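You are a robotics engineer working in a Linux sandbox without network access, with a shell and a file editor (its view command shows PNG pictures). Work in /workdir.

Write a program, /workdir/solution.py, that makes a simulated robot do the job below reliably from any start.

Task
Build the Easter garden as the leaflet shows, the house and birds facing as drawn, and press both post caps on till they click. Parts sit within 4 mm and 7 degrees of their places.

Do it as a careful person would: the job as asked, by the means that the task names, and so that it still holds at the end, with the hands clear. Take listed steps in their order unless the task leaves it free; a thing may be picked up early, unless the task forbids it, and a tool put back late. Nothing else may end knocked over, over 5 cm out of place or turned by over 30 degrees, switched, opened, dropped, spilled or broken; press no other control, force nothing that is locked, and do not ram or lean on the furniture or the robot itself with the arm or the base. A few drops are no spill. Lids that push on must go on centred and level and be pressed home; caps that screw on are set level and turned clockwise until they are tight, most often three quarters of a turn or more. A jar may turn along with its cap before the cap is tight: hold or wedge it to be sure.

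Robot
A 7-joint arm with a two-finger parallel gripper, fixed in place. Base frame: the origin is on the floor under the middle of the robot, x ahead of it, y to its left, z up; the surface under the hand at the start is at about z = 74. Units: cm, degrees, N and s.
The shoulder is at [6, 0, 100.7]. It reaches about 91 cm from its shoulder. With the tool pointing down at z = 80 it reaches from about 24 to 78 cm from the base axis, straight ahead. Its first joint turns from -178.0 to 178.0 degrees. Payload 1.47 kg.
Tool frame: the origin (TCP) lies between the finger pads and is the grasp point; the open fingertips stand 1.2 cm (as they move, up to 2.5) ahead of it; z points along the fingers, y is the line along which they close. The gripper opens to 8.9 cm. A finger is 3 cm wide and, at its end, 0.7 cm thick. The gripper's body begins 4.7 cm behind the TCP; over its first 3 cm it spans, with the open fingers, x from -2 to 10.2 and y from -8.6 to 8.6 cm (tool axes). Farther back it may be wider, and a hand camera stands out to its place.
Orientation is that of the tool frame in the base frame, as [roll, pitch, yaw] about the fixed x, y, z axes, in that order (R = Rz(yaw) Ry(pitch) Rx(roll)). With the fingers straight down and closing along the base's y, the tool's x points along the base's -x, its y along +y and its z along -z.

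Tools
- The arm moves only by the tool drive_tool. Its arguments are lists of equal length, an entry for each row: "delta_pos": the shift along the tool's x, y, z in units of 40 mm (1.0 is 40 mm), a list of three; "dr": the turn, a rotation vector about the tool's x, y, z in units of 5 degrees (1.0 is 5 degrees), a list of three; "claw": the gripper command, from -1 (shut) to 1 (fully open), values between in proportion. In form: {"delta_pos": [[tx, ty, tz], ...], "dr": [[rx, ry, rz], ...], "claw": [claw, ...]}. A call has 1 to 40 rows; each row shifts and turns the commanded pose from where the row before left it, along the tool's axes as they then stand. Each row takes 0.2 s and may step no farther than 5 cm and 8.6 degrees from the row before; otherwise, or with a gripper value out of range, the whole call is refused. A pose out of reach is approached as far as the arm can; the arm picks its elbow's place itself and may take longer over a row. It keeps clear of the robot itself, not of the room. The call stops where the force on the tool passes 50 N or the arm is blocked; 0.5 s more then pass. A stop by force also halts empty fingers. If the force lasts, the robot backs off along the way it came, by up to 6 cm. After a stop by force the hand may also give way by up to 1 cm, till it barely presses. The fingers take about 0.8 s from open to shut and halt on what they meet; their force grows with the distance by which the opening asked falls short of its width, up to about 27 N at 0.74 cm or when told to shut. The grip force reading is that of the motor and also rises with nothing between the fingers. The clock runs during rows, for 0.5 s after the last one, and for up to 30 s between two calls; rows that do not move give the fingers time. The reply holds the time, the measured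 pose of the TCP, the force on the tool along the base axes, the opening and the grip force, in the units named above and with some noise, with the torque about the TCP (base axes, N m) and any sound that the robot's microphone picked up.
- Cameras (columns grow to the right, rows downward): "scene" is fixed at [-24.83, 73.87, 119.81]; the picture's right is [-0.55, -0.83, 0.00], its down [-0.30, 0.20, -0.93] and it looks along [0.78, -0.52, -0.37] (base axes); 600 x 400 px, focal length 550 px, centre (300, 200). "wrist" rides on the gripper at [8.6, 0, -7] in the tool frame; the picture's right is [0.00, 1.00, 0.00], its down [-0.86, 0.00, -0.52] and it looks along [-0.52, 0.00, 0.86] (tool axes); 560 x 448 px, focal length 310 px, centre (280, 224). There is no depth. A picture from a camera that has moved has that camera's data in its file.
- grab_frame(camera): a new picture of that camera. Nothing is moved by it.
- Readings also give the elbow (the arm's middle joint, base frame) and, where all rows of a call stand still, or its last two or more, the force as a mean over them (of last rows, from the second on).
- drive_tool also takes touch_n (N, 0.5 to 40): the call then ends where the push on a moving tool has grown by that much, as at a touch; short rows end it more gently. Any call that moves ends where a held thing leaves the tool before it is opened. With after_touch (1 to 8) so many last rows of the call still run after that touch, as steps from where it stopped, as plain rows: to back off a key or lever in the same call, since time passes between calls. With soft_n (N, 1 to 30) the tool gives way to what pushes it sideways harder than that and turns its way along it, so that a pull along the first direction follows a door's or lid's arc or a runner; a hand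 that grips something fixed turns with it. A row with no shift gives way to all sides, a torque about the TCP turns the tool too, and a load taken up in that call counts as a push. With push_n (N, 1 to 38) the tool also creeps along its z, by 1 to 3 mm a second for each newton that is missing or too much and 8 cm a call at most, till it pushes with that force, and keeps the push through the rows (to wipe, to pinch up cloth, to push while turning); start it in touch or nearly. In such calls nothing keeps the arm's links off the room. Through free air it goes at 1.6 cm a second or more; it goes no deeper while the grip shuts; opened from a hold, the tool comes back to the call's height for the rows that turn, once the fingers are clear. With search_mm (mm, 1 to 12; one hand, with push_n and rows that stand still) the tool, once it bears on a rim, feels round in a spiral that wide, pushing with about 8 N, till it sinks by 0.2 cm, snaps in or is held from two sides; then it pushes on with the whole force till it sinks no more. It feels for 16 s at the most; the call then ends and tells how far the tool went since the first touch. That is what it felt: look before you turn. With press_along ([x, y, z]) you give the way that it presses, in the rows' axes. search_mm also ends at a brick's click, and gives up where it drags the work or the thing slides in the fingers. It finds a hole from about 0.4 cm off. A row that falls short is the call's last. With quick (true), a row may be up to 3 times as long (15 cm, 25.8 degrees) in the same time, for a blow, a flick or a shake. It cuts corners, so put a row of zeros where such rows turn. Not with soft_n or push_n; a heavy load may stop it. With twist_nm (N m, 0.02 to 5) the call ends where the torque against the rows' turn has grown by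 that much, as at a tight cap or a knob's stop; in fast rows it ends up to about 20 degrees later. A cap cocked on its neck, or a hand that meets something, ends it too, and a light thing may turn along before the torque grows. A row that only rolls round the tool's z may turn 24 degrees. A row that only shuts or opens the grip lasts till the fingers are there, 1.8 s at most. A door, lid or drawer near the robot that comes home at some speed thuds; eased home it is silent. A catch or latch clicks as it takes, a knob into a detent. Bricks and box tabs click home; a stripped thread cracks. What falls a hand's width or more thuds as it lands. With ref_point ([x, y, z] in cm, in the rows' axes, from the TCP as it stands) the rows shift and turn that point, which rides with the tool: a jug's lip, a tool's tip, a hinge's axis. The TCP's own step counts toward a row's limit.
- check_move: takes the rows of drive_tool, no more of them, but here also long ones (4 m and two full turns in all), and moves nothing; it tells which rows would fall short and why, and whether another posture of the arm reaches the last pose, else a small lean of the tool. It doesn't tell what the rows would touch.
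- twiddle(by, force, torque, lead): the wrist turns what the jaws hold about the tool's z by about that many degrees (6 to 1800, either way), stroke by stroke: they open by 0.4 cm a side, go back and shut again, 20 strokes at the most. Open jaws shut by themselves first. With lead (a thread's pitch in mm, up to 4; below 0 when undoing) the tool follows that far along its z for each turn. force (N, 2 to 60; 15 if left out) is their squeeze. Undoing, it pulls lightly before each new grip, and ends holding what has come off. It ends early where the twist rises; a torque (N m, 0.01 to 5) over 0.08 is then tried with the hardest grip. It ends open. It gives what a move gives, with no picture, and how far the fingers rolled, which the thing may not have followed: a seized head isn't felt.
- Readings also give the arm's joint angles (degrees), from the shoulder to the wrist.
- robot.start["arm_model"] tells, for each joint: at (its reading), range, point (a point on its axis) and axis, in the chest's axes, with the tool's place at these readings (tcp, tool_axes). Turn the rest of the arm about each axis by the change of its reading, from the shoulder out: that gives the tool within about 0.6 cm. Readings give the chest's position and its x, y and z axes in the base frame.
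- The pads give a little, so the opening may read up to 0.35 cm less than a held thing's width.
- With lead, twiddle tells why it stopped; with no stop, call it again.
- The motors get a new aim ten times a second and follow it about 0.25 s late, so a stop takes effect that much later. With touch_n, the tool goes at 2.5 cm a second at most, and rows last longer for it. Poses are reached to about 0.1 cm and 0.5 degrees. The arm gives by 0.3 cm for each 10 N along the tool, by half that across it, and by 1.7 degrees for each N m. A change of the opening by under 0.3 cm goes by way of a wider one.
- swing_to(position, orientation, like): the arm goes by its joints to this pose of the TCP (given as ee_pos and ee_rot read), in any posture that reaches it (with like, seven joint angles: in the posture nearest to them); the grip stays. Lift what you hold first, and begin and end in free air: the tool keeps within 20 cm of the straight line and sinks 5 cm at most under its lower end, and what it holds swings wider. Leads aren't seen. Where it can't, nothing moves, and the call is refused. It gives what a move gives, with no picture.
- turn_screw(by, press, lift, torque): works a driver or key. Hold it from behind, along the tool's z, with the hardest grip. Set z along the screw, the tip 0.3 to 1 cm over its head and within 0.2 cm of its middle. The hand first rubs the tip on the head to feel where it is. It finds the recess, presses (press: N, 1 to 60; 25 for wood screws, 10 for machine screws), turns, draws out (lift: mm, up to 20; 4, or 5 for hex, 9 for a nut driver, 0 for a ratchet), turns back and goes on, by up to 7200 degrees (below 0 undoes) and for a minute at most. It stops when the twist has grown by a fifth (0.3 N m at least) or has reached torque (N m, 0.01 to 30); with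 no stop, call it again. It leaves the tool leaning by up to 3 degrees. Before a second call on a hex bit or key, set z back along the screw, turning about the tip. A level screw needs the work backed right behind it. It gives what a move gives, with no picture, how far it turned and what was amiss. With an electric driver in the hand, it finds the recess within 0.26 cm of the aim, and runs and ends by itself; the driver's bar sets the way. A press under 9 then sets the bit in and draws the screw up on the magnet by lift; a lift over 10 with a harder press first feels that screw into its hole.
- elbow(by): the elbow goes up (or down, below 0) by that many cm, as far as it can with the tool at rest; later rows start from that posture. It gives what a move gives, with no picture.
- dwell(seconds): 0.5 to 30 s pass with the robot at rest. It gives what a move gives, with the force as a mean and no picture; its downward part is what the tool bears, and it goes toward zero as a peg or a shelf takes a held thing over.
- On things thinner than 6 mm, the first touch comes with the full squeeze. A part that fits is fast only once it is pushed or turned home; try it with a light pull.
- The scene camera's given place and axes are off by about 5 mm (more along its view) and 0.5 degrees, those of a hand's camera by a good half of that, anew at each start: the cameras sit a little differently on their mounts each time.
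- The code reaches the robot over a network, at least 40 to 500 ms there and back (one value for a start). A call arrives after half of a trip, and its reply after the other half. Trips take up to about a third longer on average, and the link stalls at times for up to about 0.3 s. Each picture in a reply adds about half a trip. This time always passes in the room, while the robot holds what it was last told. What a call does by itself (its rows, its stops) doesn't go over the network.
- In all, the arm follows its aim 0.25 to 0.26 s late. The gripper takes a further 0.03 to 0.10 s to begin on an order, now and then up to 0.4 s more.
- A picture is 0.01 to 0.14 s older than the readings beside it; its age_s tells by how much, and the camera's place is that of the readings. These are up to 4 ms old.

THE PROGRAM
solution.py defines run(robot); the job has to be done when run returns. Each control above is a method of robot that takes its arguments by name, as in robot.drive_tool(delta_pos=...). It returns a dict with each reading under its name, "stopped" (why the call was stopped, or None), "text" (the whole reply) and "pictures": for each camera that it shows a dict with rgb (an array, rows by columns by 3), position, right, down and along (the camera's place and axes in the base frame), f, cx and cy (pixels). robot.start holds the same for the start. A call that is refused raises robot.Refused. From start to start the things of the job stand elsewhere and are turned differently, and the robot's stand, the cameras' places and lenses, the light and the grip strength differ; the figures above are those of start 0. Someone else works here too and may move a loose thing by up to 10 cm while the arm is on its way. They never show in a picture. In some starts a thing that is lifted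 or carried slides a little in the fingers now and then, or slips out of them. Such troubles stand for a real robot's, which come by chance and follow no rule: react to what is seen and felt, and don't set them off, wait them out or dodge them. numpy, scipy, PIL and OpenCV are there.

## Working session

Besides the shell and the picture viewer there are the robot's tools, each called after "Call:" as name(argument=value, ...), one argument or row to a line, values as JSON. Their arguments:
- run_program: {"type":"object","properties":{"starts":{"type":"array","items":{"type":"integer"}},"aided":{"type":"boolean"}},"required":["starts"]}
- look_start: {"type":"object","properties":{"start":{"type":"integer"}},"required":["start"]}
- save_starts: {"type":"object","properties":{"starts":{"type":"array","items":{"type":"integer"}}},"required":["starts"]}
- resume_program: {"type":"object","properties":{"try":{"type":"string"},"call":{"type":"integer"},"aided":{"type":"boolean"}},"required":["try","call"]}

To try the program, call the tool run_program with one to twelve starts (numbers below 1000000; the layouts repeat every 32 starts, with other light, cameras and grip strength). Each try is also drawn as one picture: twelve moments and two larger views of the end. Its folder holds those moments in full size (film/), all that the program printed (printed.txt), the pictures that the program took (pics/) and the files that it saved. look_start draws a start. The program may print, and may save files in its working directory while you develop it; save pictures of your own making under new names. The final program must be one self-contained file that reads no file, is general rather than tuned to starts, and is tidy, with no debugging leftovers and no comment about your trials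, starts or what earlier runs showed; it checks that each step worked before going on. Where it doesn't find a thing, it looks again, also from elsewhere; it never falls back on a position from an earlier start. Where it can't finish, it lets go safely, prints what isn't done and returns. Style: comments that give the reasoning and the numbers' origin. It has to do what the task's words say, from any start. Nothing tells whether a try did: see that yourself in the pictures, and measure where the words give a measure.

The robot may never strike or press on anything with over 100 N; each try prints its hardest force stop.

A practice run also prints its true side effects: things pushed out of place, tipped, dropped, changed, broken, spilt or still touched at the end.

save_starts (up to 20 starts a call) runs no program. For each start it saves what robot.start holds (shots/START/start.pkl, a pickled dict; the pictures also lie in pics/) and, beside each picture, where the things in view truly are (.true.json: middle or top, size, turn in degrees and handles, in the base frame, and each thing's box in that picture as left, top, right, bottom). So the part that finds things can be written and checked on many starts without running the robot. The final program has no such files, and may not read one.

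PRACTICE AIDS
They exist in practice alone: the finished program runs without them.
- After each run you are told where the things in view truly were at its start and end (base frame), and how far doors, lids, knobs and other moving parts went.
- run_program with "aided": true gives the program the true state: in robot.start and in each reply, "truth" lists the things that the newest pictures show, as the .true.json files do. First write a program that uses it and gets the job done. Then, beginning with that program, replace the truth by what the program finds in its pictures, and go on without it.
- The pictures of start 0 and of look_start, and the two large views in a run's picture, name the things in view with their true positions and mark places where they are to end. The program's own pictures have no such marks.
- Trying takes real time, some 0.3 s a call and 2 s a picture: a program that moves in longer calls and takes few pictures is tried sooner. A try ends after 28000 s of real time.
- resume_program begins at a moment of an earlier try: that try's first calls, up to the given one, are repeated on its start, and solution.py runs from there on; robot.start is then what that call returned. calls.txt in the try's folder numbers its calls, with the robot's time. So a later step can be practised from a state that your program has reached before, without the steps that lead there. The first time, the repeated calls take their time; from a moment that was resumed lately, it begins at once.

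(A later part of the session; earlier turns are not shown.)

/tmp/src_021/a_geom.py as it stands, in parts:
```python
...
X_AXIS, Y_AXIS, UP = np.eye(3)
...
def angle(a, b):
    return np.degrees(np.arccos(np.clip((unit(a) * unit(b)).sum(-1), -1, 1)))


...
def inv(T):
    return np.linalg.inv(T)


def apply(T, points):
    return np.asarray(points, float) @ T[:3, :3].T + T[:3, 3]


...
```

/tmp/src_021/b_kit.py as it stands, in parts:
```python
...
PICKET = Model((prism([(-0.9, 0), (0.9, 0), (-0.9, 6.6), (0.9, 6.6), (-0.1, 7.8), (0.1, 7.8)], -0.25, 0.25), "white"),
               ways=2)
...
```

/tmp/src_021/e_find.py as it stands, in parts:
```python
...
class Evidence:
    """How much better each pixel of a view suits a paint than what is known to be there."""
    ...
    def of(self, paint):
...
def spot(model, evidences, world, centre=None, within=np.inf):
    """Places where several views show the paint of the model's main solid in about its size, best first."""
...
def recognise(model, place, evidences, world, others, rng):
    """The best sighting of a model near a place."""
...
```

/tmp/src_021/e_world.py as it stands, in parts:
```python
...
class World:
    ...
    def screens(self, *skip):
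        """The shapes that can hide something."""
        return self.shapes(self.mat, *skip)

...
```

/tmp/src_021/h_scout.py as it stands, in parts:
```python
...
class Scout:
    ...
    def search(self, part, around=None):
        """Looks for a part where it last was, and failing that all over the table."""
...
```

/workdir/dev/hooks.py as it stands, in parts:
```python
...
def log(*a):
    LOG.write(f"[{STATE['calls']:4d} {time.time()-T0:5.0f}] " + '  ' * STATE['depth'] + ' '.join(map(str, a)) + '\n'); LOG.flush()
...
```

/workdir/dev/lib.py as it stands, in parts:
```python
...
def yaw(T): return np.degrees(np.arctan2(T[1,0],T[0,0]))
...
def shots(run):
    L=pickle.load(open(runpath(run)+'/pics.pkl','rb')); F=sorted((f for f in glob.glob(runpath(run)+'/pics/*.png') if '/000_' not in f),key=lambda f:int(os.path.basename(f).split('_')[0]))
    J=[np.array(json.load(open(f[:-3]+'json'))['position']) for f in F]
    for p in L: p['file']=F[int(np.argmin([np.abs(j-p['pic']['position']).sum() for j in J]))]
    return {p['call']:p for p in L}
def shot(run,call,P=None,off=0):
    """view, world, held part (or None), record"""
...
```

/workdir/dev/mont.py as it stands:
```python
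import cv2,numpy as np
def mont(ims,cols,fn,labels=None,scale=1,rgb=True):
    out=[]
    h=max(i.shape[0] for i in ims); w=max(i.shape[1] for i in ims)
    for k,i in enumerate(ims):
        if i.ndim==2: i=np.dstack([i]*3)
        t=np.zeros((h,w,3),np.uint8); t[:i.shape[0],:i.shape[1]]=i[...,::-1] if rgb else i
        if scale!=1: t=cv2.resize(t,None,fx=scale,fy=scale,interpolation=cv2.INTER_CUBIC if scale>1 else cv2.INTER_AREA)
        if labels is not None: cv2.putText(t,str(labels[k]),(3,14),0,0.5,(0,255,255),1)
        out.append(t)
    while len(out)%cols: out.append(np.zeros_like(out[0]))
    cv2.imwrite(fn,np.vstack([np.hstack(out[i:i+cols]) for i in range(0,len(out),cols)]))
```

```bash
cd /workdir && cat dev/hooks.py | head -150; ls runs/025_start18 | head -30; ls dev; cat dev/t51.py dev/t55.py
```

```text
# ---- development hooks ----
import pickle, time, os, traceback, re, copy
np.set_printoptions(precision=2, suppress=True, linewidth=220)
LOG = open(globals().get('LOGNAME', 'log.txt'), 'w'); T0 = time.time(); STATE = dict(calls=0, depth=0, job=None, pics=[])
ALL = [MAT, HOLDERS, PLATE, LEAFLET, POST, PICKET, RAIL, CAP, HOUSE, ROOF, HEN, CHICK, EGG, *TULIPS.values()]
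def log(*a):
    LOG.write(f"[{STATE['calls']:4d} {time.time()-T0:5.0f}] " + '  ' * STATE['depth'] + ' '.join(map(str, a)) + '\n'); LOG.flush()
class Pk(pickle.Pickler):
    def persistent_id(self, o):
        if isinstance(o, Model): return ALL.index(o)
        if isinstance(o, Relief): return 'relief'
        if isinstance(o, type) and o in (World, Thing, Seat, Kinematics, Step): return o.__name__
class Un(pickle.Unpickler):
    def persistent_load(self, i): return None if i == 'relief' else globals()[i] if isinstance(i, str) else ALL[i]
def kitp(T, m=None):
    w = STATE['job'].world; A = inv(w.kit) @ T
    return f"{apply(A, m.middle) if m else A[:3,3]} tilt {angle(A[:3,2],UP):.0f} yaw {np.degrees(np.arctan2(A[1,0],A[0,0])):.0f}"
def snap(job):
    w = job.world
    return None if w is None else dict(things=[(t.name, ALL.index(t.model), t.T, None if t.carrier is None else t.carrier.name) for t in (w.mat, w.holders, w.plate, w.leaflet, *w.parts)],
                                       tint=w.tint, held=job.held if job.part else None, part=job.part and w.parts.index(job.part))
class Spy:
    def __init__(s, r): s.r = r; s.start = r.start; s.Refused = r.Refused
    def __getattr__(s, n):
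        f = getattr(s.r, n)
        def g(**k):
            STATE['calls'] += 1
            try: o = f(**k)
            except s.r.Refused as e: log('REFUSED', n, e); raise
            job = STATE['job']
            if n == 'grab_frame':
                if job: STATE['pics'].append(dict(call=STATE['calls'], cam=k['camera'], pic={a: b for a, b in o['pictures'][k['camera']].items() if a != 'rgb'}, T=camera_pose(o['pictures'][k['camera']]) @ inv(job.arm.camera), gap=job.arm.gap, mount=job.arm.mount.copy(), snap=snap(job), truth=o.get('truth')))
            else:
                extra = [l for l in o['text'].split('\n') if l and not re.match(r'(time|ee_pos|ee_rot|force|torque|finger_gap|grasp_force|joint angles|elbow|chest|joints allow|stopped in)', l) and not (l.startswith('mean force') and 'push_n' not in k)]
                opts = {a: b for a, b in k.items() if a in ('touch_n', 'push_n', 'search_mm')}
                if extra or o['stopped'] or np.linalg.norm(o['force']) > 3 or STATE.get('verbose'):
                    h = ''
                    if STATE.get('seat') and job.part: 
                        F = inv(STATE['seat'].T) @ pose(o['ee_pos'], Rotation.from_euler('xyz', o['ee_rot'], degrees=True).as_matrix()) @ job.held
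                        h = 'foot %s %.1f' % (F[:3, 3], np.degrees(np.arctan2(F[1, 0], F[0, 0])))
                    log('.', *opts.values(), 'F', o['force'], 'gap', o['finger_gap'], h, '|', (o['stopped'] or '').replace('stopped in ', '').replace('the force on the tool changed by as much as was asked', 'TOUCH').split(';')[0][:90], '|', ' '.join(extra)[:200])
            return o
        return g
def wrap(cls, name, before=None, after=None):
    f = getattr(cls, name)
    def g(self, *a, **k):
        if before:
            t = before(self, *a, **k)
            if t: log(name, t)
        STATE['depth'] += 1
        try: r = f(self, *a, **k)
        except Setback as e: log('SETBACK in', name, e); raise
        finally: STATE['depth'] -= 1
        if after:
            t = after(self, r, *a, **k)
            if t: log(name, '->', t)
        return r
    setattr(cls, name, g)
def sight(s): return f"sup {s.support:.2f} paint {s.paint:.1f} area {s.area:.1f} merit {s.merit:.1f}"
def movetxt(job, part, pl):
    if not pl: return 'NONE'
    m = pl; K = job.world.kit; a, b = inv(K) @ part.T @ m.tool, inv(K) @ m.seat.T @ m.tool
    return f"{'ROUGH ' * m.rough}to {m.seat.carrier.name} {kitp(m.seat.T)} cost {m.cost:.1f} risk {m.risk:.1f} w {m.width:.2f} open {m.opening:.1f} lean {angle(a[:3,2],-UP):.0f}/{angle(b[:3,2],-UP):.0f} cam {a[:3,0].round(1)} {b[:3,0].round(1)} tcp {m.tool[:3,3]}"
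def reg_before(job, c, *a, **k): STATE['washeld'] = job.held
def reg(job, r, c, *a, **k):
    H, H0 = job.held, STATE['washeld']; e = difference(H, H0, np.zeros(3))
    return f"{r} foot moved {e[:3]} turn(tool) {np.degrees(e[3:]).round(1)} spin {np.degrees(e[3:]) @ H0[:3,2]:.1f}"
def save_state(job, name):
    with open(name, 'wb') as f:
        Pk(f).dump(dict(calls=STATE['calls'], world=job.world, steps=job.steps, clicks=job.arm.clicks, kin=job.arm.kinematics, mount=job.arm.mount, camera=job.arm.camera, aim=job.arm.aim, asked=job.arm.asked_gap, q=job.arm.q))
    pickle.dump(STATE['pics'], open('pics.pkl', 'wb'))
def step_before(job, step):
    if not STATE.get('mock'): save_state(job, f"state{STATE['calls']:04d}.pkl")
    return f"==== {step.index} {NAMES[step.model]} move {step.moves}"
def ins_before(job, seat): STATE['seat'] = seat; STATE['verbose'] = VERBOSE
def ins_after(job, r, seat): STATE['seat'] = None; STATE['verbose'] = False
def track_before(job, c, v): STATE['was'] = c.T
def track_after(job, r, c, v):
    e = difference(c.T, STATE['was'], c.model.middle)
    if not r or np.abs(e[:2]).max() > 0.06 or abs(e[5]) > 0.004: return f"{c.name} {r} {e[:2]} {np.degrees(e[5]):.2f}"
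def sink_before(job, seat, force):
    F = inv(seat.T) @ job.arm.T @ job.held; A = inv(seat.T) @ job.arm.aim @ job.held
    STATE['hover'] = f"aim {A[:2,3]} {np.degrees(np.arctan2(A[1,0],A[0,0])):.1f} hover {F[:3,3]}"
def sink_after(job, r, seat, force):
    F = inv(seat.T) @ job.arm.T @ job.held
    return f"{'HARD ' * (force > 4)}{STATE['hover']} end {F[:3,3]} {np.degrees(np.arctan2(F[1,0],F[0,0])):.1f} F {job.arm.force}"
_steps = leaflet_steps
def leaflet_steps():
    s = _steps()
    for k, x in enumerate(s): x.index = k
    return [s[k] for k in STEPS] if STEPS is not None else s
def hook_all():
    wrap(Builder, 'work_on', step_before)
    wrap(Builder, 'plan', None, lambda j, r, p, s: movetxt(j, p, r))
    wrap(Builder, 'plan_aside', None, lambda j, r, p: movetxt(j, p, r))
    wrap(Builder, 'clear_away', lambda j, p: p.name)
    wrap(Builder, 'make_room', lambda j, p: p.name)
    wrap(Builder, 'inspect', lambda j: 'all')
    wrap(Builder, 'recover', lambda j: 'holding' if j.part else None)
    wrap(Scout, 'identify', None, lambda j, r, p, *a, **k: f"{p.name} " + (kitp(p.T, p.model) + ' ' + sight(r) if r else 'NONE'))
    wrap(Scout, 'search', lambda j, p, *a: p.name)
    wrap(Scout, 'track', track_before, track_after)
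    wrap(Scout, 'get_bearings', None, lambda j, r: f"kit {j.world.kit[:3,3]} mount {j.arm.mount[:3,3]} leaflet {kitp(j.world.leaflet.T)}")
    wrap(Fitter, 'pick', None, lambda j, r, p, m, v: f"gap {j.arm.gap} of {m.width} off {(j.held @ m.tool)[:3,3]}")
    wrap(Fitter, 'last_look', lambda j, p, v: STATE.update(wasp=p.T), lambda j, r, p, v: f"{difference(p.T, STATE['wasp'], p.model.middle)[:3]}")
    wrap(Fitter, 'regard', reg_before, reg)
    wrap(Fitter, 'replan', lambda j, *a: 'now')
    wrap(Fitter, 'insert', ins_before, ins_after)
    wrap(Fitter, 'sink', sink_before, sink_after)
    wrap(Fitter, 'held_sideways', None, lambda j, r: str(r))
    wrap(Fitter, 'standing', None, lambda j, r, p, s, v: f"{p.name} {r if r is None else round(r,2)} n{len(v)} {difference(p.T, s.T, p.model.middle)[:3]} turn {differ(p.model, p.T, s.T)[1]:.1f}")
    wrap(Fitter, 'faces_right', None, lambda j, r, p, s: str(r))
    wrap(Fitter, 'press', lambda j, p, f: f"{p.name} {f}")
def load_job(robot, path):
    st = Un(open(path, 'rb')).load(); job = Builder.__new__(Builder); arm = Arm.__new__(Arm)
    arm.robot, arm.kinematics, arm.mount, arm.camera, arm.aim, arm.asked_gap, arm.clicks = robot, st['kin'], st['mount'], st['camera'], st['aim'], st['asked'], 0
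    arm.read(robot.start); arm.clicks = st.get('clicks', 0)
    job.robot, job.arm, job.rng, job.router, job.world, job.part, job.held = robot, arm, np.random.default_rng(0), Router(arm.kinematics), st['world'], None, None
    for t in job.world.parts: t.__dict__.setdefault('lost_at', None); t.__dict__.setdefault('fetched', False); t.__dict__.setdefault('put_off', 0)
    job.world.shift(job.world.plate, job.world.plate.T); STATE.update(job=job, calls=st['calls'])
    old = {s.index: s for s in st.get('steps', [])}
    job.steps = [old.get(s.index, s) for s in leaflet_steps()]
    job.get_bearings = lambda: None; job.troubles = (Setback, ValueError, getattr(robot, 'Refused', Setback))
    return job
_run, _Builder = run, Builder
def run(robot):
    spy = Spy(robot); hook_all()
    if 'extra_hooks' in globals(): extra_hooks()
    def make(robot):
        STATE['job'] = load_job(spy, RESUME) if RESUME else _Builder(spy)
        return STATE['job']
    try:
        job = make(spy); real = globals()['Builder']; globals()['Builder'] = type('B', (), dict(__new__=lambda c, r: job)); 
        try: _run(spy)
        finally: globals()['Builder'] = real
    except Exception: log(traceback.format_exc()); print(traceback.format_exc()[-600:])
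    pickle.dump(STATE['pics'], open('pics.pkl', 'wb')); log('end')
calls.txt
film
film.png
log.txt
pics
pics.pkl
printed.txt
solution.py
state0023.pkl
state0048.pkl
state0077.pkl
state0089.pkl
state0153.pkl
state0184.pkl
state0203.pkl
state0233.pkl
state0255.pkl
state0271.pkl
state0290.pkl
state0308.pkl
base0.py
build.sh
cal0.py
cfg.py
ed.py
exp1.py
exp2.py
fing.py
hooks.py
lib.py
mc.py
mk.sh
mock.py
mont.py
old
pecks.py
runmock.sh
sf1.py
sf2.py
sf3.py
shapefit.py
sumlog.py
t1.py
t10.py
t11.py
t12.py
t13.py
t14.py
t15.py
t16.py
t17.py
t18.py
t19.py
t2.py
t20.py
t21.py
t22.py
t23.py
t24.py
t25.py
t26.py
t27.py
t28.py
t29.py
t3.py
t30.py
t31.py
t32.py
t33.py
t34.py
t35.py
t36.py
t4.py
t40.py
t41.py
t42.py
t43.py
t44.py
t45.py
t46.py
t47.py
t48.py
t49.py
t5.py
t50.py
t51.py
t52.py
t53.py
t54.py
t55.py
t56.py
t57.py
t58.py
t59.py
t6.py
t60.py
t7.py
t8.py
t9.py
t_ins1.py
t_motion.py
t_survey.py
x_base.py
x_drop.py
x_swing.py
from lib import *
# crops: run, list of (call, kit xyz)
run=sys.argv[1]; P=shots(run); ims=[];lab=[]
for a,b,at in eval(sys.argv[2]):
  for k in P:
    if a<=k<=b:
        v,W,_,_=shot(run,k,P); ims.append(overlay([],v,4,apply(W.kit,at),36,gamma=.9)); lab.append(str(k))
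mont(ims,4,'../v/a.png',lab)
from lib import *
# held pose before / after each regard, with hole overlay: run:call ...
ims=[];lab=[]
for a in sys.argv[1:]:
    run,c=a.split(':'); P=shots(run); c=int(c); v,W,part,p=shot(run,c,P); nxt=P[min(k for k in P if k>c)]['snap']['held']
    for h in (None,p['held'],nxt):
        at=apply(p['T']@p['held'],part.model.middle*float(os.environ.get('M',.7)))
        S=float(os.environ.get('S',3)); ims.append(overlay([] if h is None else [(part.model,p['T']@h)],v,S,at,int(200/S),gamma=.55)); lab.append(a)
mont(ims,3,'../v/a.png',lab)
```

```bash
cd /workdir/dev && cat lib.py && cat > t61.py <<'E'
from lib import *
run='25s18'; P=shots(run); ims=[];lab=[]
for k in [k for k in P if 89<=k<=96]:
    v,W,_,_=shot(run,k,P); part=[p for p in W.parts if p.model is PICKET][0]; part.T=None
    e=Evidence(v,W,[part]); ims.append(np.uint8(v.rgb)); lab.append(str(k))
    m=np.uint8((e.of('white')+3)/6*255); ims.append(np.dstack([m]*3)); lab.append('white')
mont(ims,2,'../v/a.png',lab)
E
OMP_NUM_THREADS=1 python3 -W ignore t61.py
```

```text
import glob,os,pickle,time,sys,json
_src=os.path.join(os.path.dirname(os.path.abspath(__file__)),'..','src')
for _f in sorted(glob.glob(_src+'/*.py')): exec(compile(open(_f).read(),_f,'exec'))
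from mont import mont
np.set_printoptions(precision=3,suppress=True,linewidth=200)
def overlay(things,v,S=2,at=None,half=None,gamma=.75,col=(0,255,255),others=()):
    if at is None: M=np.array([[S,0,(S-1)/2],[0,S,(S-1)/2]]); size=tuple((v.size*S).astype(int))
    else: c=v.pixels(at); M=np.array([[S,0,half*S-S*c[0]],[0,S,half*S-S*c[1]]]); size=(int(2*half*S),)*2
    im=cv2.warpAffine(v.rgb,M,size,flags=cv2.INTER_CUBIC); im=(255*(im/255.)**gamma).astype(np.uint8)
    for m,T in things:
        p,n=outline(m,T,v,others)
        for q in v.pixels(apply(T,p))@M[:,:2].T+M[:,2]: cv2.circle(im,tuple(np.round(q).astype(int)),1 if S>2 else 0,col,-1)
    return im
def views_of(run,mount=None):
    mount=np.eye(4) if mount is None else mount; L=pickle.load(open(f'/workdir/runs/{run}/log.pkl','rb'))
    out=[]
    for l in L:
        v=View(l['pic'],mount,l['T'],l['gap']) if l['cam']=='wrist' else View(l['pic'],np.eye(4)); v.tag=l.get('tag'); v.truth=l.get('truth'); v.cam=l['cam']; out.append(v)
    return out
def yaw(T): return np.degrees(np.arctan2(T[1,0],T[0,0]))
def cal_views(run):
    K,m=pickle.load(open(f'/workdir/runs/{run}/cal.pkl','rb')); return K,views_of(run,m)
def topview(vs,K,z=0,S=8,U=(-58,58),W=(-16,52),grid=10):
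    u,w=np.meshgrid(np.arange(U[0],U[1],1/S),np.arange(W[1],W[0],-1/S)); X=apply(K,np.stack([u,w,u*0+z],-1)); best=np.full(u.shape,1e9); im=np.zeros(u.shape+(3,),np.uint8)
    for v in vs:
        p=v.pixels(X); d=np.linalg.norm((X-v.T[:3,3])[...,:2],axis=-1)/(v.T[2,3]-74); ok=v.shows(p,1)&(d<best); best[ok]=d[ok]
        im[ok]=cv2.remap(v.rgb,p.astype(np.float32),None,cv2.INTER_LINEAR)[ok]
    for k in range(-60,60,grid):
        if U[0]<k<U[1]: im[::5,int((k-U[0])*S)]=255; cv2.putText(im,str(k),(int((k-U[0])*S),im.shape[0]-3),0,.4,(255,255,0))
        if W[0]<k<W[1]: im[int((W[1]-k)*S),::5]=255; cv2.putText(im,str(k),(2,int((W[1]-k)*S)),0,.4,(255,255,0))
    return im
def shape_fit(fn,par,free,items,dof=(),reaches=(5,3,2,1.5),sig=.5):
    """items: list of [T,views]; fits shared shape parameters and each item's pose"""
    par=dict(par); par0=dict(par); E=np.eye(6)[list(dof)]; nd=len(dof)
    def pts(raw,key):
        k,i,j,t=key; P=[np.asarray(r[0],float) for r in raw]; off=np.cumsum([0]+[len(p) for p in P]); P=np.vstack(P); return P[off[k]+i]*(1-t)[:,None]+P[off[k]+j]*t[:,None]
    for reach in reaches:
        m=Model(*fn(**par)); own=np.concatenate([[k]*len(s.ends) for k,s in enumerate(m.solids)]); ends=np.vstack([s.ends for s in m.solids]); D=[]
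        for n,(T,vs) in enumerate(items):
            for mt in match(m,T,vs,reach):
                a,d=m.edges[:,0],m.edges[:,1]-m.edges[:,0]; t=((mt[1][:,None]-a)*d).sum(-1)/(d*d).sum(-1); e=np.linalg.norm(a+np.clip(t,0,1)[...,None]*d-mt[1][:,None],axis=-1).argmin(1)
                D.append((n,mt,(own[e],ends[e,0],ends[e,1],t[np.arange(len(e)),e])))
        def un(x): return {**par,**dict(zip(free,x))},[nudged(T,x[len(free)+n*nd:len(free)+n*nd+nd]@E if nd else np.zeros(6),T[:3,3]) for n,(T,_) in enumerate(items)]
        def res(x):
            p,Ts=un(x); raw=fn(**p)
            return np.concatenate([misses(Ts[n],mt[0],pts(raw,key),mt[2],mt[3])*mt[4] for n,mt,key in D]+[[(p[k]-par0[k])/sig for k in free]])
        s=least_squares(res,np.r_[[par[k] for k in free],np.zeros(nd*len(items))],loss='cauchy',f_scale=max(.3,reach/5),max_nfev=12)
        par,Ts=un(s.x)
        for it,T in zip(items,Ts): it[0]=T
    print(fn.__name__,'med',np.median(np.abs(s.fun)).round(2),{k:round(float(par[k]),3) for k in free}); return par
import inspect
def defaults(fn): return {k:p.default for k,p in inspect.signature(fn).parameters.items()}
def labels(v,things,step=1):
    yy,xx=np.mgrid[:448:step,:560:step]; rays=v.rays(np.c_[xx.ravel(),yy.ravel()]); best=np.full(len(rays),np.inf); lab=np.full(len(rays),'',object)
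    for m,T in things:
        d,k=cast(m.solids,apply(inv(T),v.T[:3,3]),rays@T[:3,:3]); w=d<best; best[w]=d[w]; lab[w]=m.paints[k[w]]
    return lab.reshape(xx.shape)
def truth_of(s):
    out={}
    for f in glob.glob(f'/workdir/shots/{s%32}/pics/*.true.json'):
        for t in json.load(open(f))['things']: out[(t['name'],*t['centre'])]=t
    return list(out.values())
TNAMES={'hen house':HOUSE,'hen house roof':ROOF,'wooden hen':HEN,'peg chick':CHICK,'garden egg':EGG,'post cap':CAP,'fence picket':PICKET,'fence post':POST,'fence rail':RAIL}
def vs_truth(m,T,truth):
    c=apply(T,m.middle); cand=[t for t in truth if TNAMES.get(t['name'])is m or ('tulip' in t['name'] and m in TULIPS.values())]
    cand=[t for t in cand if np.linalg.norm(t['centre']-c)<4]
    tilt=angle(T[:3,2],UP)
    if not cand: return f'tilt {tilt:.0f}'
    t=min(cand,key=lambda t:np.linalg.norm(t['centre']-c)); per=360/len(m.symmetries)
    y=yaw(T)+90*(m is CHICK) if not m.round else np.degrees(np.arctan2(T[1,2],T[0,2]))+90
    if m.round: per=360
    return f"d {np.round(c-t['centre'],2)} tilt {tilt:.0f}/{t['tilt']} dyaw {(y-t['yaw']+per/2)%per-per/2:.1f}"
ALL = [MAT, HOLDERS, PLATE, LEAFLET, POST, PICKET, RAIL, CAP, HOUSE, ROOF, HEN, CHICK, EGG, *TULIPS.values()]
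def runpath(run):
    r,_,s=str(run).partition('s'); return glob.glob(f'/workdir/runs/{int(r):03d}_start{s or "*"}')[0]
def shots(run):
    L=pickle.load(open(runpath(run)+'/pics.pkl','rb')); F=sorted((f for f in glob.glob(runpath(run)+'/pics/*.png') if '/000_' not in f),key=lambda f:int(os.path.basename(f).split('_')[0]))
    J=[np.array(json.load(open(f[:-3]+'json'))['position']) for f in F]
    for p in L: p['file']=F[int(np.argmin([np.abs(j-p['pic']['position']).sum() for j in J]))]
    return {p['call']:p for p in L}
def shot(run,call,P=None,off=0):
    """view, world, held part (or None), record"""
    p=(P or shots(run))[call]; f=p['file']
    pic=dict(p['pic'],rgb=cv2.imread(f)[...,::-1]); v=View(pic,p['mount'].copy(),p['T'],p['gap']) if p['cam']=='wrist' else View(pic,np.eye(4))
    s=p['snap']
    if s is None: return v,None,None,p
    W=World.__new__(World); th=[Thing(n,ALL[k],T) for n,k,T,c in s['things']]; W.mat,W.holders,W.plate,W.leaflet=th[:4]; W.parts=th[4:]; W.tint=s['tint']
    for t,(n,k,T,c) in zip(th,s['things']): t.carrier={'plate':W.plate,'holders':W.holders,None:None}[c]
    W.ground=W.relief(W.leaflet,*W.parts); p['held']=s['held']
    return v,W,(None if s['part'] is None else W.parts[s['part']]),p
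```

View /workdir/v/a.png

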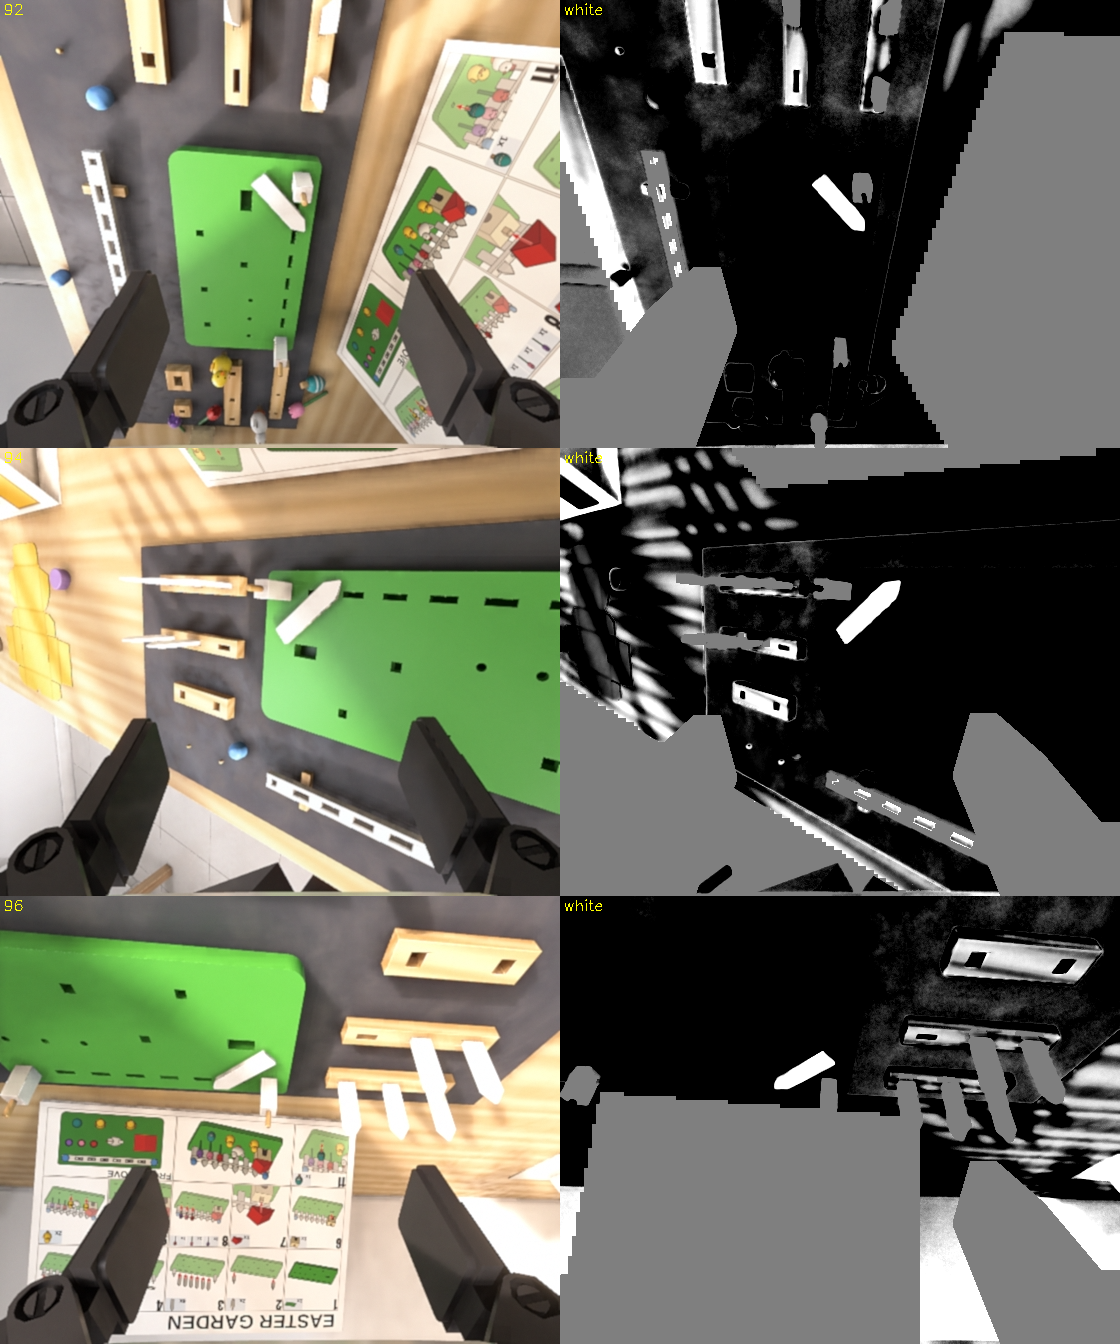

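```bash
cd /workdir/dev && cat > t62.py <<'E'
from lib import *
run='25s18'; P=shots(run); vs=[]
for k in [k for k in P if 89<=k<=96]:
    v,W,_,_=shot(run,k,P); vs.append(v)
part=[p for p in W.parts if p.model is PICKET][0]; part.T=None
ev=[Evidence(v,W,[part]) for v in vs]; others=W.screens(part)
def kp(T,m): A=inv(W.kit)@T; return f"{apply(A,m.middle)} tilt {angle(A[:3,2],UP):.0f} yaw {yaw(A):.0f}"
print('tool at loss', apply(inv(W.kit),P[92]['T'][:3,3]))
for around in (None,):
  pl=spot(PICKET,ev,W); print(len(pl))
  for p in pl[:14]:
    s=recognise(PICKET,p,ev,W,others,np.random.default_rng(0))
    print(apply(inv(W.kit),p), kp(s.T,PICKET), f"sup {s.support:.2f} paint {s.paint:.1f} area {s.area:.1f} merit {s.merit:.1f}")
E
OMP_NUM_THREADS=1 python3 -W ignore t62.py; sed -n '86,92p' ../runs/025_start18/calls.txt | cut -c1-300
```

```text
tool at loss [-15.38   18.343  23.935]
107
[-4.87  -0.275  0.7  ] [-5.059  0.221  1.435] tilt 84 yaw -82 sup 0.69 paint 1.0 area 18.0 merit 55.0
[ 2.133 -0.383  0.7  ] [ 0.976 -0.269  1.242] tilt 99 yaw 33 sup 0.56 paint 0.5 area 15.8 merit 34.2
[-1.318 -0.365  0.7  ] [-1.63  -0.081  1.214] tilt 96 yaw 98 sup 0.78 paint 0.9 area 18.3 merit 58.3
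[-19.058  13.712   1.398] [-20.843  13.863   2.117] tilt 103 yaw -97 sup 0.37 paint 0.5 area 31.3 merit 51.1
[-8.27   0.179  1.401] [-8.095 -0.058  1.157] tilt 96 yaw -97 sup 0.70 paint 0.6 area 15.4 merit 42.0
[-20.294   5.809   1.4  ] [-22.489   6.182   1.156] tilt 89 yaw 90 sup 0.39 paint 1.3 area 55.3 merit 140.1
[-22.131  13.82    1.398] [-22.443  13.954   1.462] tilt 90 yaw -90 sup 0.61 paint 0.7 area 40.4 merit 101.0
[-29.111   6.678   1.401] [-26.689   6.41    1.503] tilt 83 yaw 84 sup 0.46 paint 1.3 area 48.7 merit 131.0
[-2.34   0.447  2.1  ] [-1.741  0.079  1.288] tilt 82 yaw -79 sup 0.66 paint 1.0 area 16.8 merit 49.4
[-7.019  1.747  4.2  ] [-5.678  0.794  2.498] tilt 100 yaw -28 sup 0.62 paint 0.7 area 24.7 merit 64.3
[0.953 0.43  2.1  ] [0.908 0.343 1.995] tilt 85 yaw -85 sup 0.59 paint 0.6 area 26.4 merit 62.2
[-37.076  16.489   2.799] [-40.883  17.066   0.59 ] tilt 81 yaw 92 sup 0.11 paint 0.9 area 36.9 merit 43.5
[-41.916  19.74   -0.001] [-43.835  20.027   0.028] tilt 83 yaw -88 sup 0.22 paint 1.7 area 32.3 merit 76.2
[-61.69   10.566   2.102] [-61.734  10.316   1.796] tilt 125 yaw -72 sup 0.52 paint 1.3 area 9.2 merit 26.8
86 150.7 s drive_tool
87 151.8 s drive_tool
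88 152.9 s swing_to
89 153.8 s swing_to
90 155.4 s drive_tool
91 156.8 s swing_to
92 156.8 s grab_frame
```

```bash
cd /workdir/dev && cat > t63.py <<'E'
import glob,re,numpy as np,collections
D=collections.defaultdict(list)
for f in sorted(glob.glob('../runs/0[12]*_start*/log.txt')):
    if '025_start18' in f or int(f.split('/')[2][:3])<13: continue
    for l in open(f):
        m=re.search(r'identify -> (.+?) \[.*sup ([\d.]+) paint ([-\d.]+) area ([\d.]+)',l)
        if m: D[m[1]].append((float(m[2]),float(m[3]),f.split('/')[2],l[1:5]))
for k,v in D.items():
    a=np.array([x[:2] for x in v]); print(k,len(v),'sup',np.percentile(a[:,0],[0,2,10,50]).round(2),'paint',np.percentile(a[:,1],[0,2,10,50]).round(2), [x for x in sorted(v,key=lambda x:x[1])[:3]])
E
python3 t63.py; ls ../runs | tr '\n' ' '; cat ../src/d_vision.py | sed -n 1,176p
```

```text
roof True 12 sup [0.77 0.78 0.82 0.9 ] paint [1.9  2.01 2.42 2.7 ] [(0.95, 1.9, '013_start0', '  22'), (0.91, 2.4, '013_start1', '  21'), (0.88, 2.6, '013_start4', '  22')]
house True 10 sup [0.82 0.82 0.84 0.94] paint [1.4  1.49 1.85 2.45] [(0.92, 1.4, '013_start4', '  22'), (0.96, 1.9, '013_start1', '  21'), (0.84, 2.1, '013_start8', '  21')]
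hen True 12 sup [0.79 0.79 0.8  0.88] paint [1.8  1.8  1.81 2.15] [(0.9, 1.8, '013_start1', '  21'), (0.82, 1.8, '013_start5', '  22'), (0.93, 1.9, '013_start0', '  22')]
chick True 23 sup [0.75 0.75 0.78 0.88] paint [1.8  1.89 2.1  2.4 ] [(0.76, 1.8, '013_start8', '  21'), (0.93, 2.0, '013_start2', '  22'), (0.84, 2.1, '013_start4', '  22')]
egg True 12 sup [0.79 0.79 0.81 0.92] paint [0.7 0.7 0.7 1. ] [(0.98, 0.7, '013_start1', '  21'), (0.87, 0.7, '013_start3', '  21'), (0.93, 0.7, '013_start7', '  22')]
cap True 24 sup [0.82 0.83 0.88 0.95] paint [1.   1.09 1.26 2.25] [(0.95, 1.0, '013_start2', '  22'), (0.82, 1.2, '013_start12', '  22'), (0.94, 1.2, '013_start7', '  22')]
red tulip True 12 sup [0.82 0.82 0.83 0.89] paint [1.1  1.19 1.51 2.05] [(0.82, 1.1, '013_start5', '  22'), (0.93, 1.5, '013_start1', '  21'), (0.93, 1.6, '013_start9', '  22')]
purple tulip True 12 sup [0.73 0.73 0.74 0.88] paint [0.8  0.95 1.5  2.  ] [(0.89, 0.8, '013_start7', '  22'), (0.84, 1.5, '013_start6', '  21'), (0.78, 1.5, '013_start8', '  21')]
pink tulip True 11 sup [0.74 0.75 0.8  0.87] paint [1.1  1.12 1.2  2.1 ] [(0.87, 1.1, '013_start7', '  22'), (0.81, 1.2, '013_start4', '  22'), (0.91, 1.6, '013_start2', '  22')]
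roof 61 sup [0.57 0.73 0.81 0.89] paint [1.8  2.04 2.4  2.7 ] [(0.57, 1.8, '019_start2', '1097'), (0.96, 2.0, '018_start0', '  24'), (0.91, 2.2, '019_start1', ' 730')]
house 63 sup [0.64 0.7  0.76 0.9 ] paint [0.5  0.75 1.3  2.3 ] [(0.64, 0.5, '017_start9', '  24'), (0.79, 0.7, '020_start3', ' 369'), (0.72, 0.9, '017_start9', ' 326')]
hen 58 sup [0.68 0.7  0.74 0.86] paint [1.   1.23 1.67 2.2 ] [(0.9, 1.0, '025_start22', '  24'), (0.93, 1.2, '019_start1', ' 986'), (0.84, 1.4, '025_start20', '  23')]
chick 141 sup [0.63 0.69 0.76 0.89] paint [1.8 2.  2.2 2.5] [(0.94, 1.8, '018_start4', ' 750'), (0.64, 1.8, '021_start8', '  23'), (0.79, 2.0, '014_start10', '  22')]
egg 58 sup [0.72 0.74 0.8  0.92] paint [0.4  0.41 0.7  1.3 ] [(0.95, 0.4, '020_start13', '  23'), (0.8, 0.4, '021_start8', '  23'), (0.82, 0.5, '025_start20', '  23')]
cap 122 sup [0.59 0.63 0.75 0.94] paint [0.7  0.94 1.5  2.2 ] [(0.99, 0.7, '019_start1', ' 461'), (0.98, 0.8, '019_start2', ' 504'), (0.95, 0.9, '019_start2', '  24')]
red tulip 76 sup [0.58 0.68 0.72 0.88] paint [1.1 1.2 1.8 2.2] [(0.9, 1.1, '025_start22', '  24'), (0.77, 1.2, '020_start5', '  24'), (0.91, 1.2, '025_start17', '  24')]
pink tulip 68 sup [0.67 0.69 0.8  0.9 ] paint [1.1  1.13 1.4  2.2 ] [(0.84, 1.1, '015_start4', '  22'), (0.92, 1.1, '021_start16', '  23'), (0.87, 1.2, '018_start4', '  24')]
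purple tulip 63 sup [0.68 0.7  0.77 0.88] paint [0.8 0.9 1.6 2.3] [(0.89, 0.8, '015_start7', '  22'), (0.9, 0.9, '016_start7', '  22'), (0.85, 0.9, '020_start13', '  23')]
picket 27 sup [0.75 0.78 0.82 0.92] paint [1.5  1.55 1.76 2.4 ] [(0.86, 1.5, '019_start1', ' 206'), (0.93, 1.6, '020_start13', ' 273'), (0.75, 1.7, '019_start2', ' 261')]
post 5 sup [0.89 0.89 0.9  0.94] paint [1.3  1.32 1.38 1.6 ] [(0.94, 1.3, '019_start1', '  73'), (0.96, 1.5, '019_start1', '  49'), (0.95, 1.6, '019_start1', '  43')]
004_start1 005_start22 005_start4 006_start4 007_start22 008_start0 008_start10 008_start11 008_start2 008_start3 008_start5 008_start6 008_start7 008_start8 008_start9 009_start10 010_start10 011_start10 012_start10 013_start0 013_start1 013_start11 013_start12 013_start2 013_start3 013_start4 013_start5 013_start6 013_start7 013_start8 013_start9 014_start10 014_start2 015_start4 015_start7 016_start4 016_start7 017_start6 017_start9 018_start0 018_start4 019_start1 019_start2 020_start13 020_start14 020_start3 020_start5 021_start10 021_start11 021_start12 021_start15 021_start16 021_start8 022_start13 023_start12 024_start12 025_start17 025_start18 025_start19 025_start20 025_start21 025_start22 

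# ---------------------------------------------------------------------------------------------
# Pictures, and fitting a model's outline to the edges in them
# ---------------------------------------------------------------------------------------------

def camera_pose(picture):
    axes = np.array([picture["right"], picture["down"], picture["along"]]).T
    return pose(picture["position"], Rotation.from_matrix(axes).as_matrix())


class View:
    """A picture and its camera. `mount` is the camera's error on its mount, shared by all its views."""

    def __init__(self, picture, mount, tool=None, gap=None):
        self.given, self.mount, self.tool, self.gap = camera_pose(picture), mount, tool, gap
        self.f, self.centre = picture["f"], np.array([picture["cx"], picture["cy"]]) - 0.5
        self.rgb = np.ascontiguousarray(picture["rgb"], np.uint8)
        self.size = np.array(self.rgb.shape[1::-1])
        self.heeded = np.ones(self.rgb.shape[:2], np.float32)  # 0 where edges don't count
        self.mask_fingers()

    @property
    def T(self):
        return self.given @ self.mount

    def mask_fingers(self, pads_too=True):
        """Notes where the fingers don't hide the view. What they hold shows in front of their pads."""
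        fingers = np.zeros(self.rgb.shape[:2], np.uint8)
        for corners in finger_blocks(self.gap) if self.tool is not None else ():
            corners = corners[pads_too | (corners[:, 0] > 0)]
            cv2.fillConvexPoly(fingers, cv2.convexHull(self.pixels(apply(self.tool, corners)).round().astype(np.int32)), 1)
        self.clear = cv2.dilate(fingers, np.ones((7, 7), np.uint8)) == 0

    def pixels(self, points):
        seen = apply(inv(self.T), points)
        return seen[..., :2] / np.maximum(seen[..., 2:], 0.5) * self.f + self.centre

    def rays(self, pixels):
        return unit(np.c_[(pixels - self.centre) / self.f, np.ones(len(pixels))]) @ self.T[:3, :3].T

    def on_level(self, pixels, z):
        """Where the pixels' rays meet a level plane."""
        rays, origin = self.rays(pixels), self.T[:3, 3]
        return origin + rays * ((z - origin[2]) / np.minimum(rays[:, 2], -1e-3))[:, None]

    def shows(self, pixels, border=4):
        """Whether the pixels lie in the picture and beside the fingers."""
        at = np.clip(np.round(pixels), 0, self.size - 1).astype(int)
        return ((pixels >= border) & (pixels < self.size - border)).all(-1) & self.clear[at[..., 1], at[..., 0]]


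def hidden(things, origin, points, slack=0.05):
    """Which points one of the things (pairs of a model and a pose) hides from the origin."""
    reach, rays = np.linalg.norm(points - origin, axis=1), unit(points - origin)
    covered = np.zeros(len(points), bool)
    for model, T in things:
        to = apply(T, model.middle) - origin
        near = np.nonzero(to @ to - (rays @ to) ** 2 < model.radius ** 2)[0]
        if len(near):
            covered[near] |= cast(model.bulk, apply(inv(T), origin), rays[near] @ T[:3, :3])[0] < reach[near] - slack
    return covered


def outline(model, T, view, others=(), footed=False):
    """Points of the model where the picture should show an edge, and that edge's normals in the picture.

    They lie 2.5 px apart. Where the foot matters most (`footed`), its edges get four times as many,
    and the top, where a tulip's petals leave the model's outline, gets none.
    """
    origin = apply(inv(T), view.T[:3, 3])
    facing = (model.sides * (origin - model.edges[:, :1])).sum(-1) > 0
    crease = facing.all(1) & model.sharp
    chosen = (facing[:, 0] != facing[:, 1]) | crease
    edges, crease = model.edges[chosen], crease[chosen]
    along = np.diff(view.pixels(apply(T, edges)), axis=1)[:, 0]
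    length = np.linalg.norm(along, axis=1)
    spacing = np.where(footed & (edges[..., 2].max(1) < PEG + 0.03), 0.6, 2.5)
    count = np.where(length < 0.5, 0, np.clip(length / spacing, 1, 60)).astype(int)
    edge = np.repeat(np.arange(len(edges)), count)
    share = (np.arange(len(edge)) - (np.cumsum(count) - count)[edge] + 0.5) / count[edge]
    points = edges[edge, 0] + share[:, None] * (edges[edge, 1] - edges[edge, 0])
    pixels = view.pixels(apply(T, points))
    keep = view.shows(pixels) & ~(footed & (points[:, 2] > 6.3))
    keep[keep] = ~hidden([(model, T), *others], view.T[:3, 3], apply(T, points[keep]))
    points, pixels, edge = points[keep], pixels[keep], edge[keep]
    normals = unit(along[edge])[:, ::-1] * [1, -1]
    left, right = (cast(model.solids, origin, view.rays(pixels + side * normals) @ T[:3, :3])[1] for side in (1.2, -1.2))
    keep = (model.paints[left] != model.paints[right]) | (crease[edge] & (left == right) & (left >= 0))
    return points[keep], normals[keep]


def nearest_edges(view, pixels, normals, reach):
    """How far along its normal from each pixel an edge lies, and how plain it is (0 to 1)."""
    t = np.arange(-reach - 1, reach + 1.01, 0.25)
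    line = pixels[:, None] + t[:, None] * normals[:, None]
    image, across = view.rgb.astype(np.float32), normals[:, None, ::-1] * [1, -1]
    profile = sum(cv2.remap(image, np.float32(line + side * across), None, cv2.INTER_CUBIC) for side in (-1, 0, 1)) / 3
    slope, t = np.linalg.norm(profile[:, 4:] - profile[:, :-4], axis=2), t[3:-3]
    before, middle, after = slope[:, :-2], slope[:, 1:-1], slope[:, 2:]
    merit = ((middle >= before) & (middle > after)) * np.minimum(middle, 40) * np.exp(-0.5 * (t / (0.6 * reach)) ** 2)
    merit *= cv2.remap(view.heeded, np.float32(line[:, 3:-3]), None, cv2.INTER_NEAREST)
    best = np.arange(len(merit)), merit.argmax(1)
    a, b, c = before[best], middle[best], after[best]
    found = merit[best] > 0
    # The grain makes slopes of about 4 levels a pixel; from 19 on an edge counts in full.
    return t[best[1]] + found * 0.125 * (a - c) / np.minimum(a - 2 * b + c, -1e-6), found * np.clip((b - 4) / 15, 0, 1)


def match(model, T, views, reach, others=(), footed=False):
    """For each view: the outline's points and normals, the pixels of the edges found, and their weights."""
    matches = []
    for view in views:
        points, normals = outline(model, T, view, others, footed)
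        if len(points):
            pixels = view.pixels(apply(T, points))
            offset, weight = nearest_edges(view, pixels, normals, reach)
            matches.append((view, points, normals, pixels + offset[:, None] * normals, weight))
    return matches


def misses(T, view, points, normals, pixels):
    return ((view.pixels(apply(T, points)) - pixels) * normals).sum(1)


def near(T0, about, shift, degrees, axes=np.eye(3)):
    """A prior: the pose is T0, give or take so much along and about each of the axes (columns)."""
    spread = np.r_[np.broadcast_to(shift, 3), np.radians(np.broadcast_to(degrees, 3))]
    return lambda T: (difference(T, T0, about).reshape(2, 3) @ axes).ravel() / spread


def fit(model, T, views, prior, reaches=(4, 2.5, 1.5), others=(), footed=False):
    """The pose near T whose outline lies on the pictures' edges, and the share of the outline that does."""
    noise = 1.0  # px; neighbouring samples err together, so each counts less than its own scatter says
    for reach in reaches:
        matches = match(model, T, views, reach, others, footed)
        for _ in range(4):
            about = apply(T, model.middle)
            errors = [prior(T)]
            slopes = [np.array([prior(nudged(T, 1e-4 * step, about)) - errors[0] for step in np.eye(6)]).T / 1e-4]
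            for view, points, normals, pixels, weight in matches:
                miss, world = misses(T, view, points, normals, pixels), apply(T, points)
                seen = apply(inv(view.T), world)
                pull = np.c_[normals, -(normals * seen[:, :2]).sum(1) / seen[:, 2]] * (view.f / seen[:, 2:]) @ view.T[:3, :3].T
                weight = np.sqrt(weight / (1 + (miss / (reach / 4)) ** 2)) / noise
                errors.append(weight * miss)
                slopes.append(weight[:, None] * np.c_[pull, np.cross(world - about, pull)])
            J = np.vstack(slopes)
            T = nudged(T, -np.linalg.solve(J.T @ J + np.eye(6), J.T @ np.concatenate(errors)), about)
    slack = 1.4 if footed else 0.9  # px; a held part is so near that the model's own errors show
    on_edge = [np.minimum(1, 2 * m[4]) * (np.abs(misses(T, *m[:4])) < slack) for m in matches]
    return T, np.concatenate(on_edge).mean() if matches else 0.0


def calibrate(plate, views, others=()):
    """Corrects the views' mount in place, and gives the plate's pose and how well it fits.

    The plate lies level; seen from several sides, its holes tell its place from the camera's error.
    """
    mount, level = views[0].mount, np.eye(6)[[0, 1, 2, 5]]
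    spread = np.r_[0.3, 0.3, 0.5, np.radians([0.3] * 3)]  # the mount's error, as the robot's sheet gives it

    def errors(x):
        mount[:] = nudged(np.eye(4), x[:6], np.zeros(3))
        T = nudged(plate, x[6:] @ level, plate[:3, 3])
        return np.concatenate([misses(T, *m[:4]) * np.sqrt(m[4]) for m in matches] + [x[:6] / spread])

    for reach in (8, 5, 3, 2, 1.5):
        matches = match(PLATE, plate, views, reach, others)
        x = np.r_[difference(mount, np.eye(4), np.zeros(3)), np.zeros(4)]
        x = least_squares(errors, x, loss="cauchy", f_scale=reach / 5, x_scale=np.r_[spread, 0.3, 0.3, 0.3, 0.01], max_nfev=15).x
        errors(x)
        plate = nudged(plate, x[6:] @ level, plate[:3, 3])
    for view in views:
        view.mask_fingers()
    return plate, np.concatenate([np.abs(misses(plate, *m[:4])) < 0.9 for m in matches]).mean()
```

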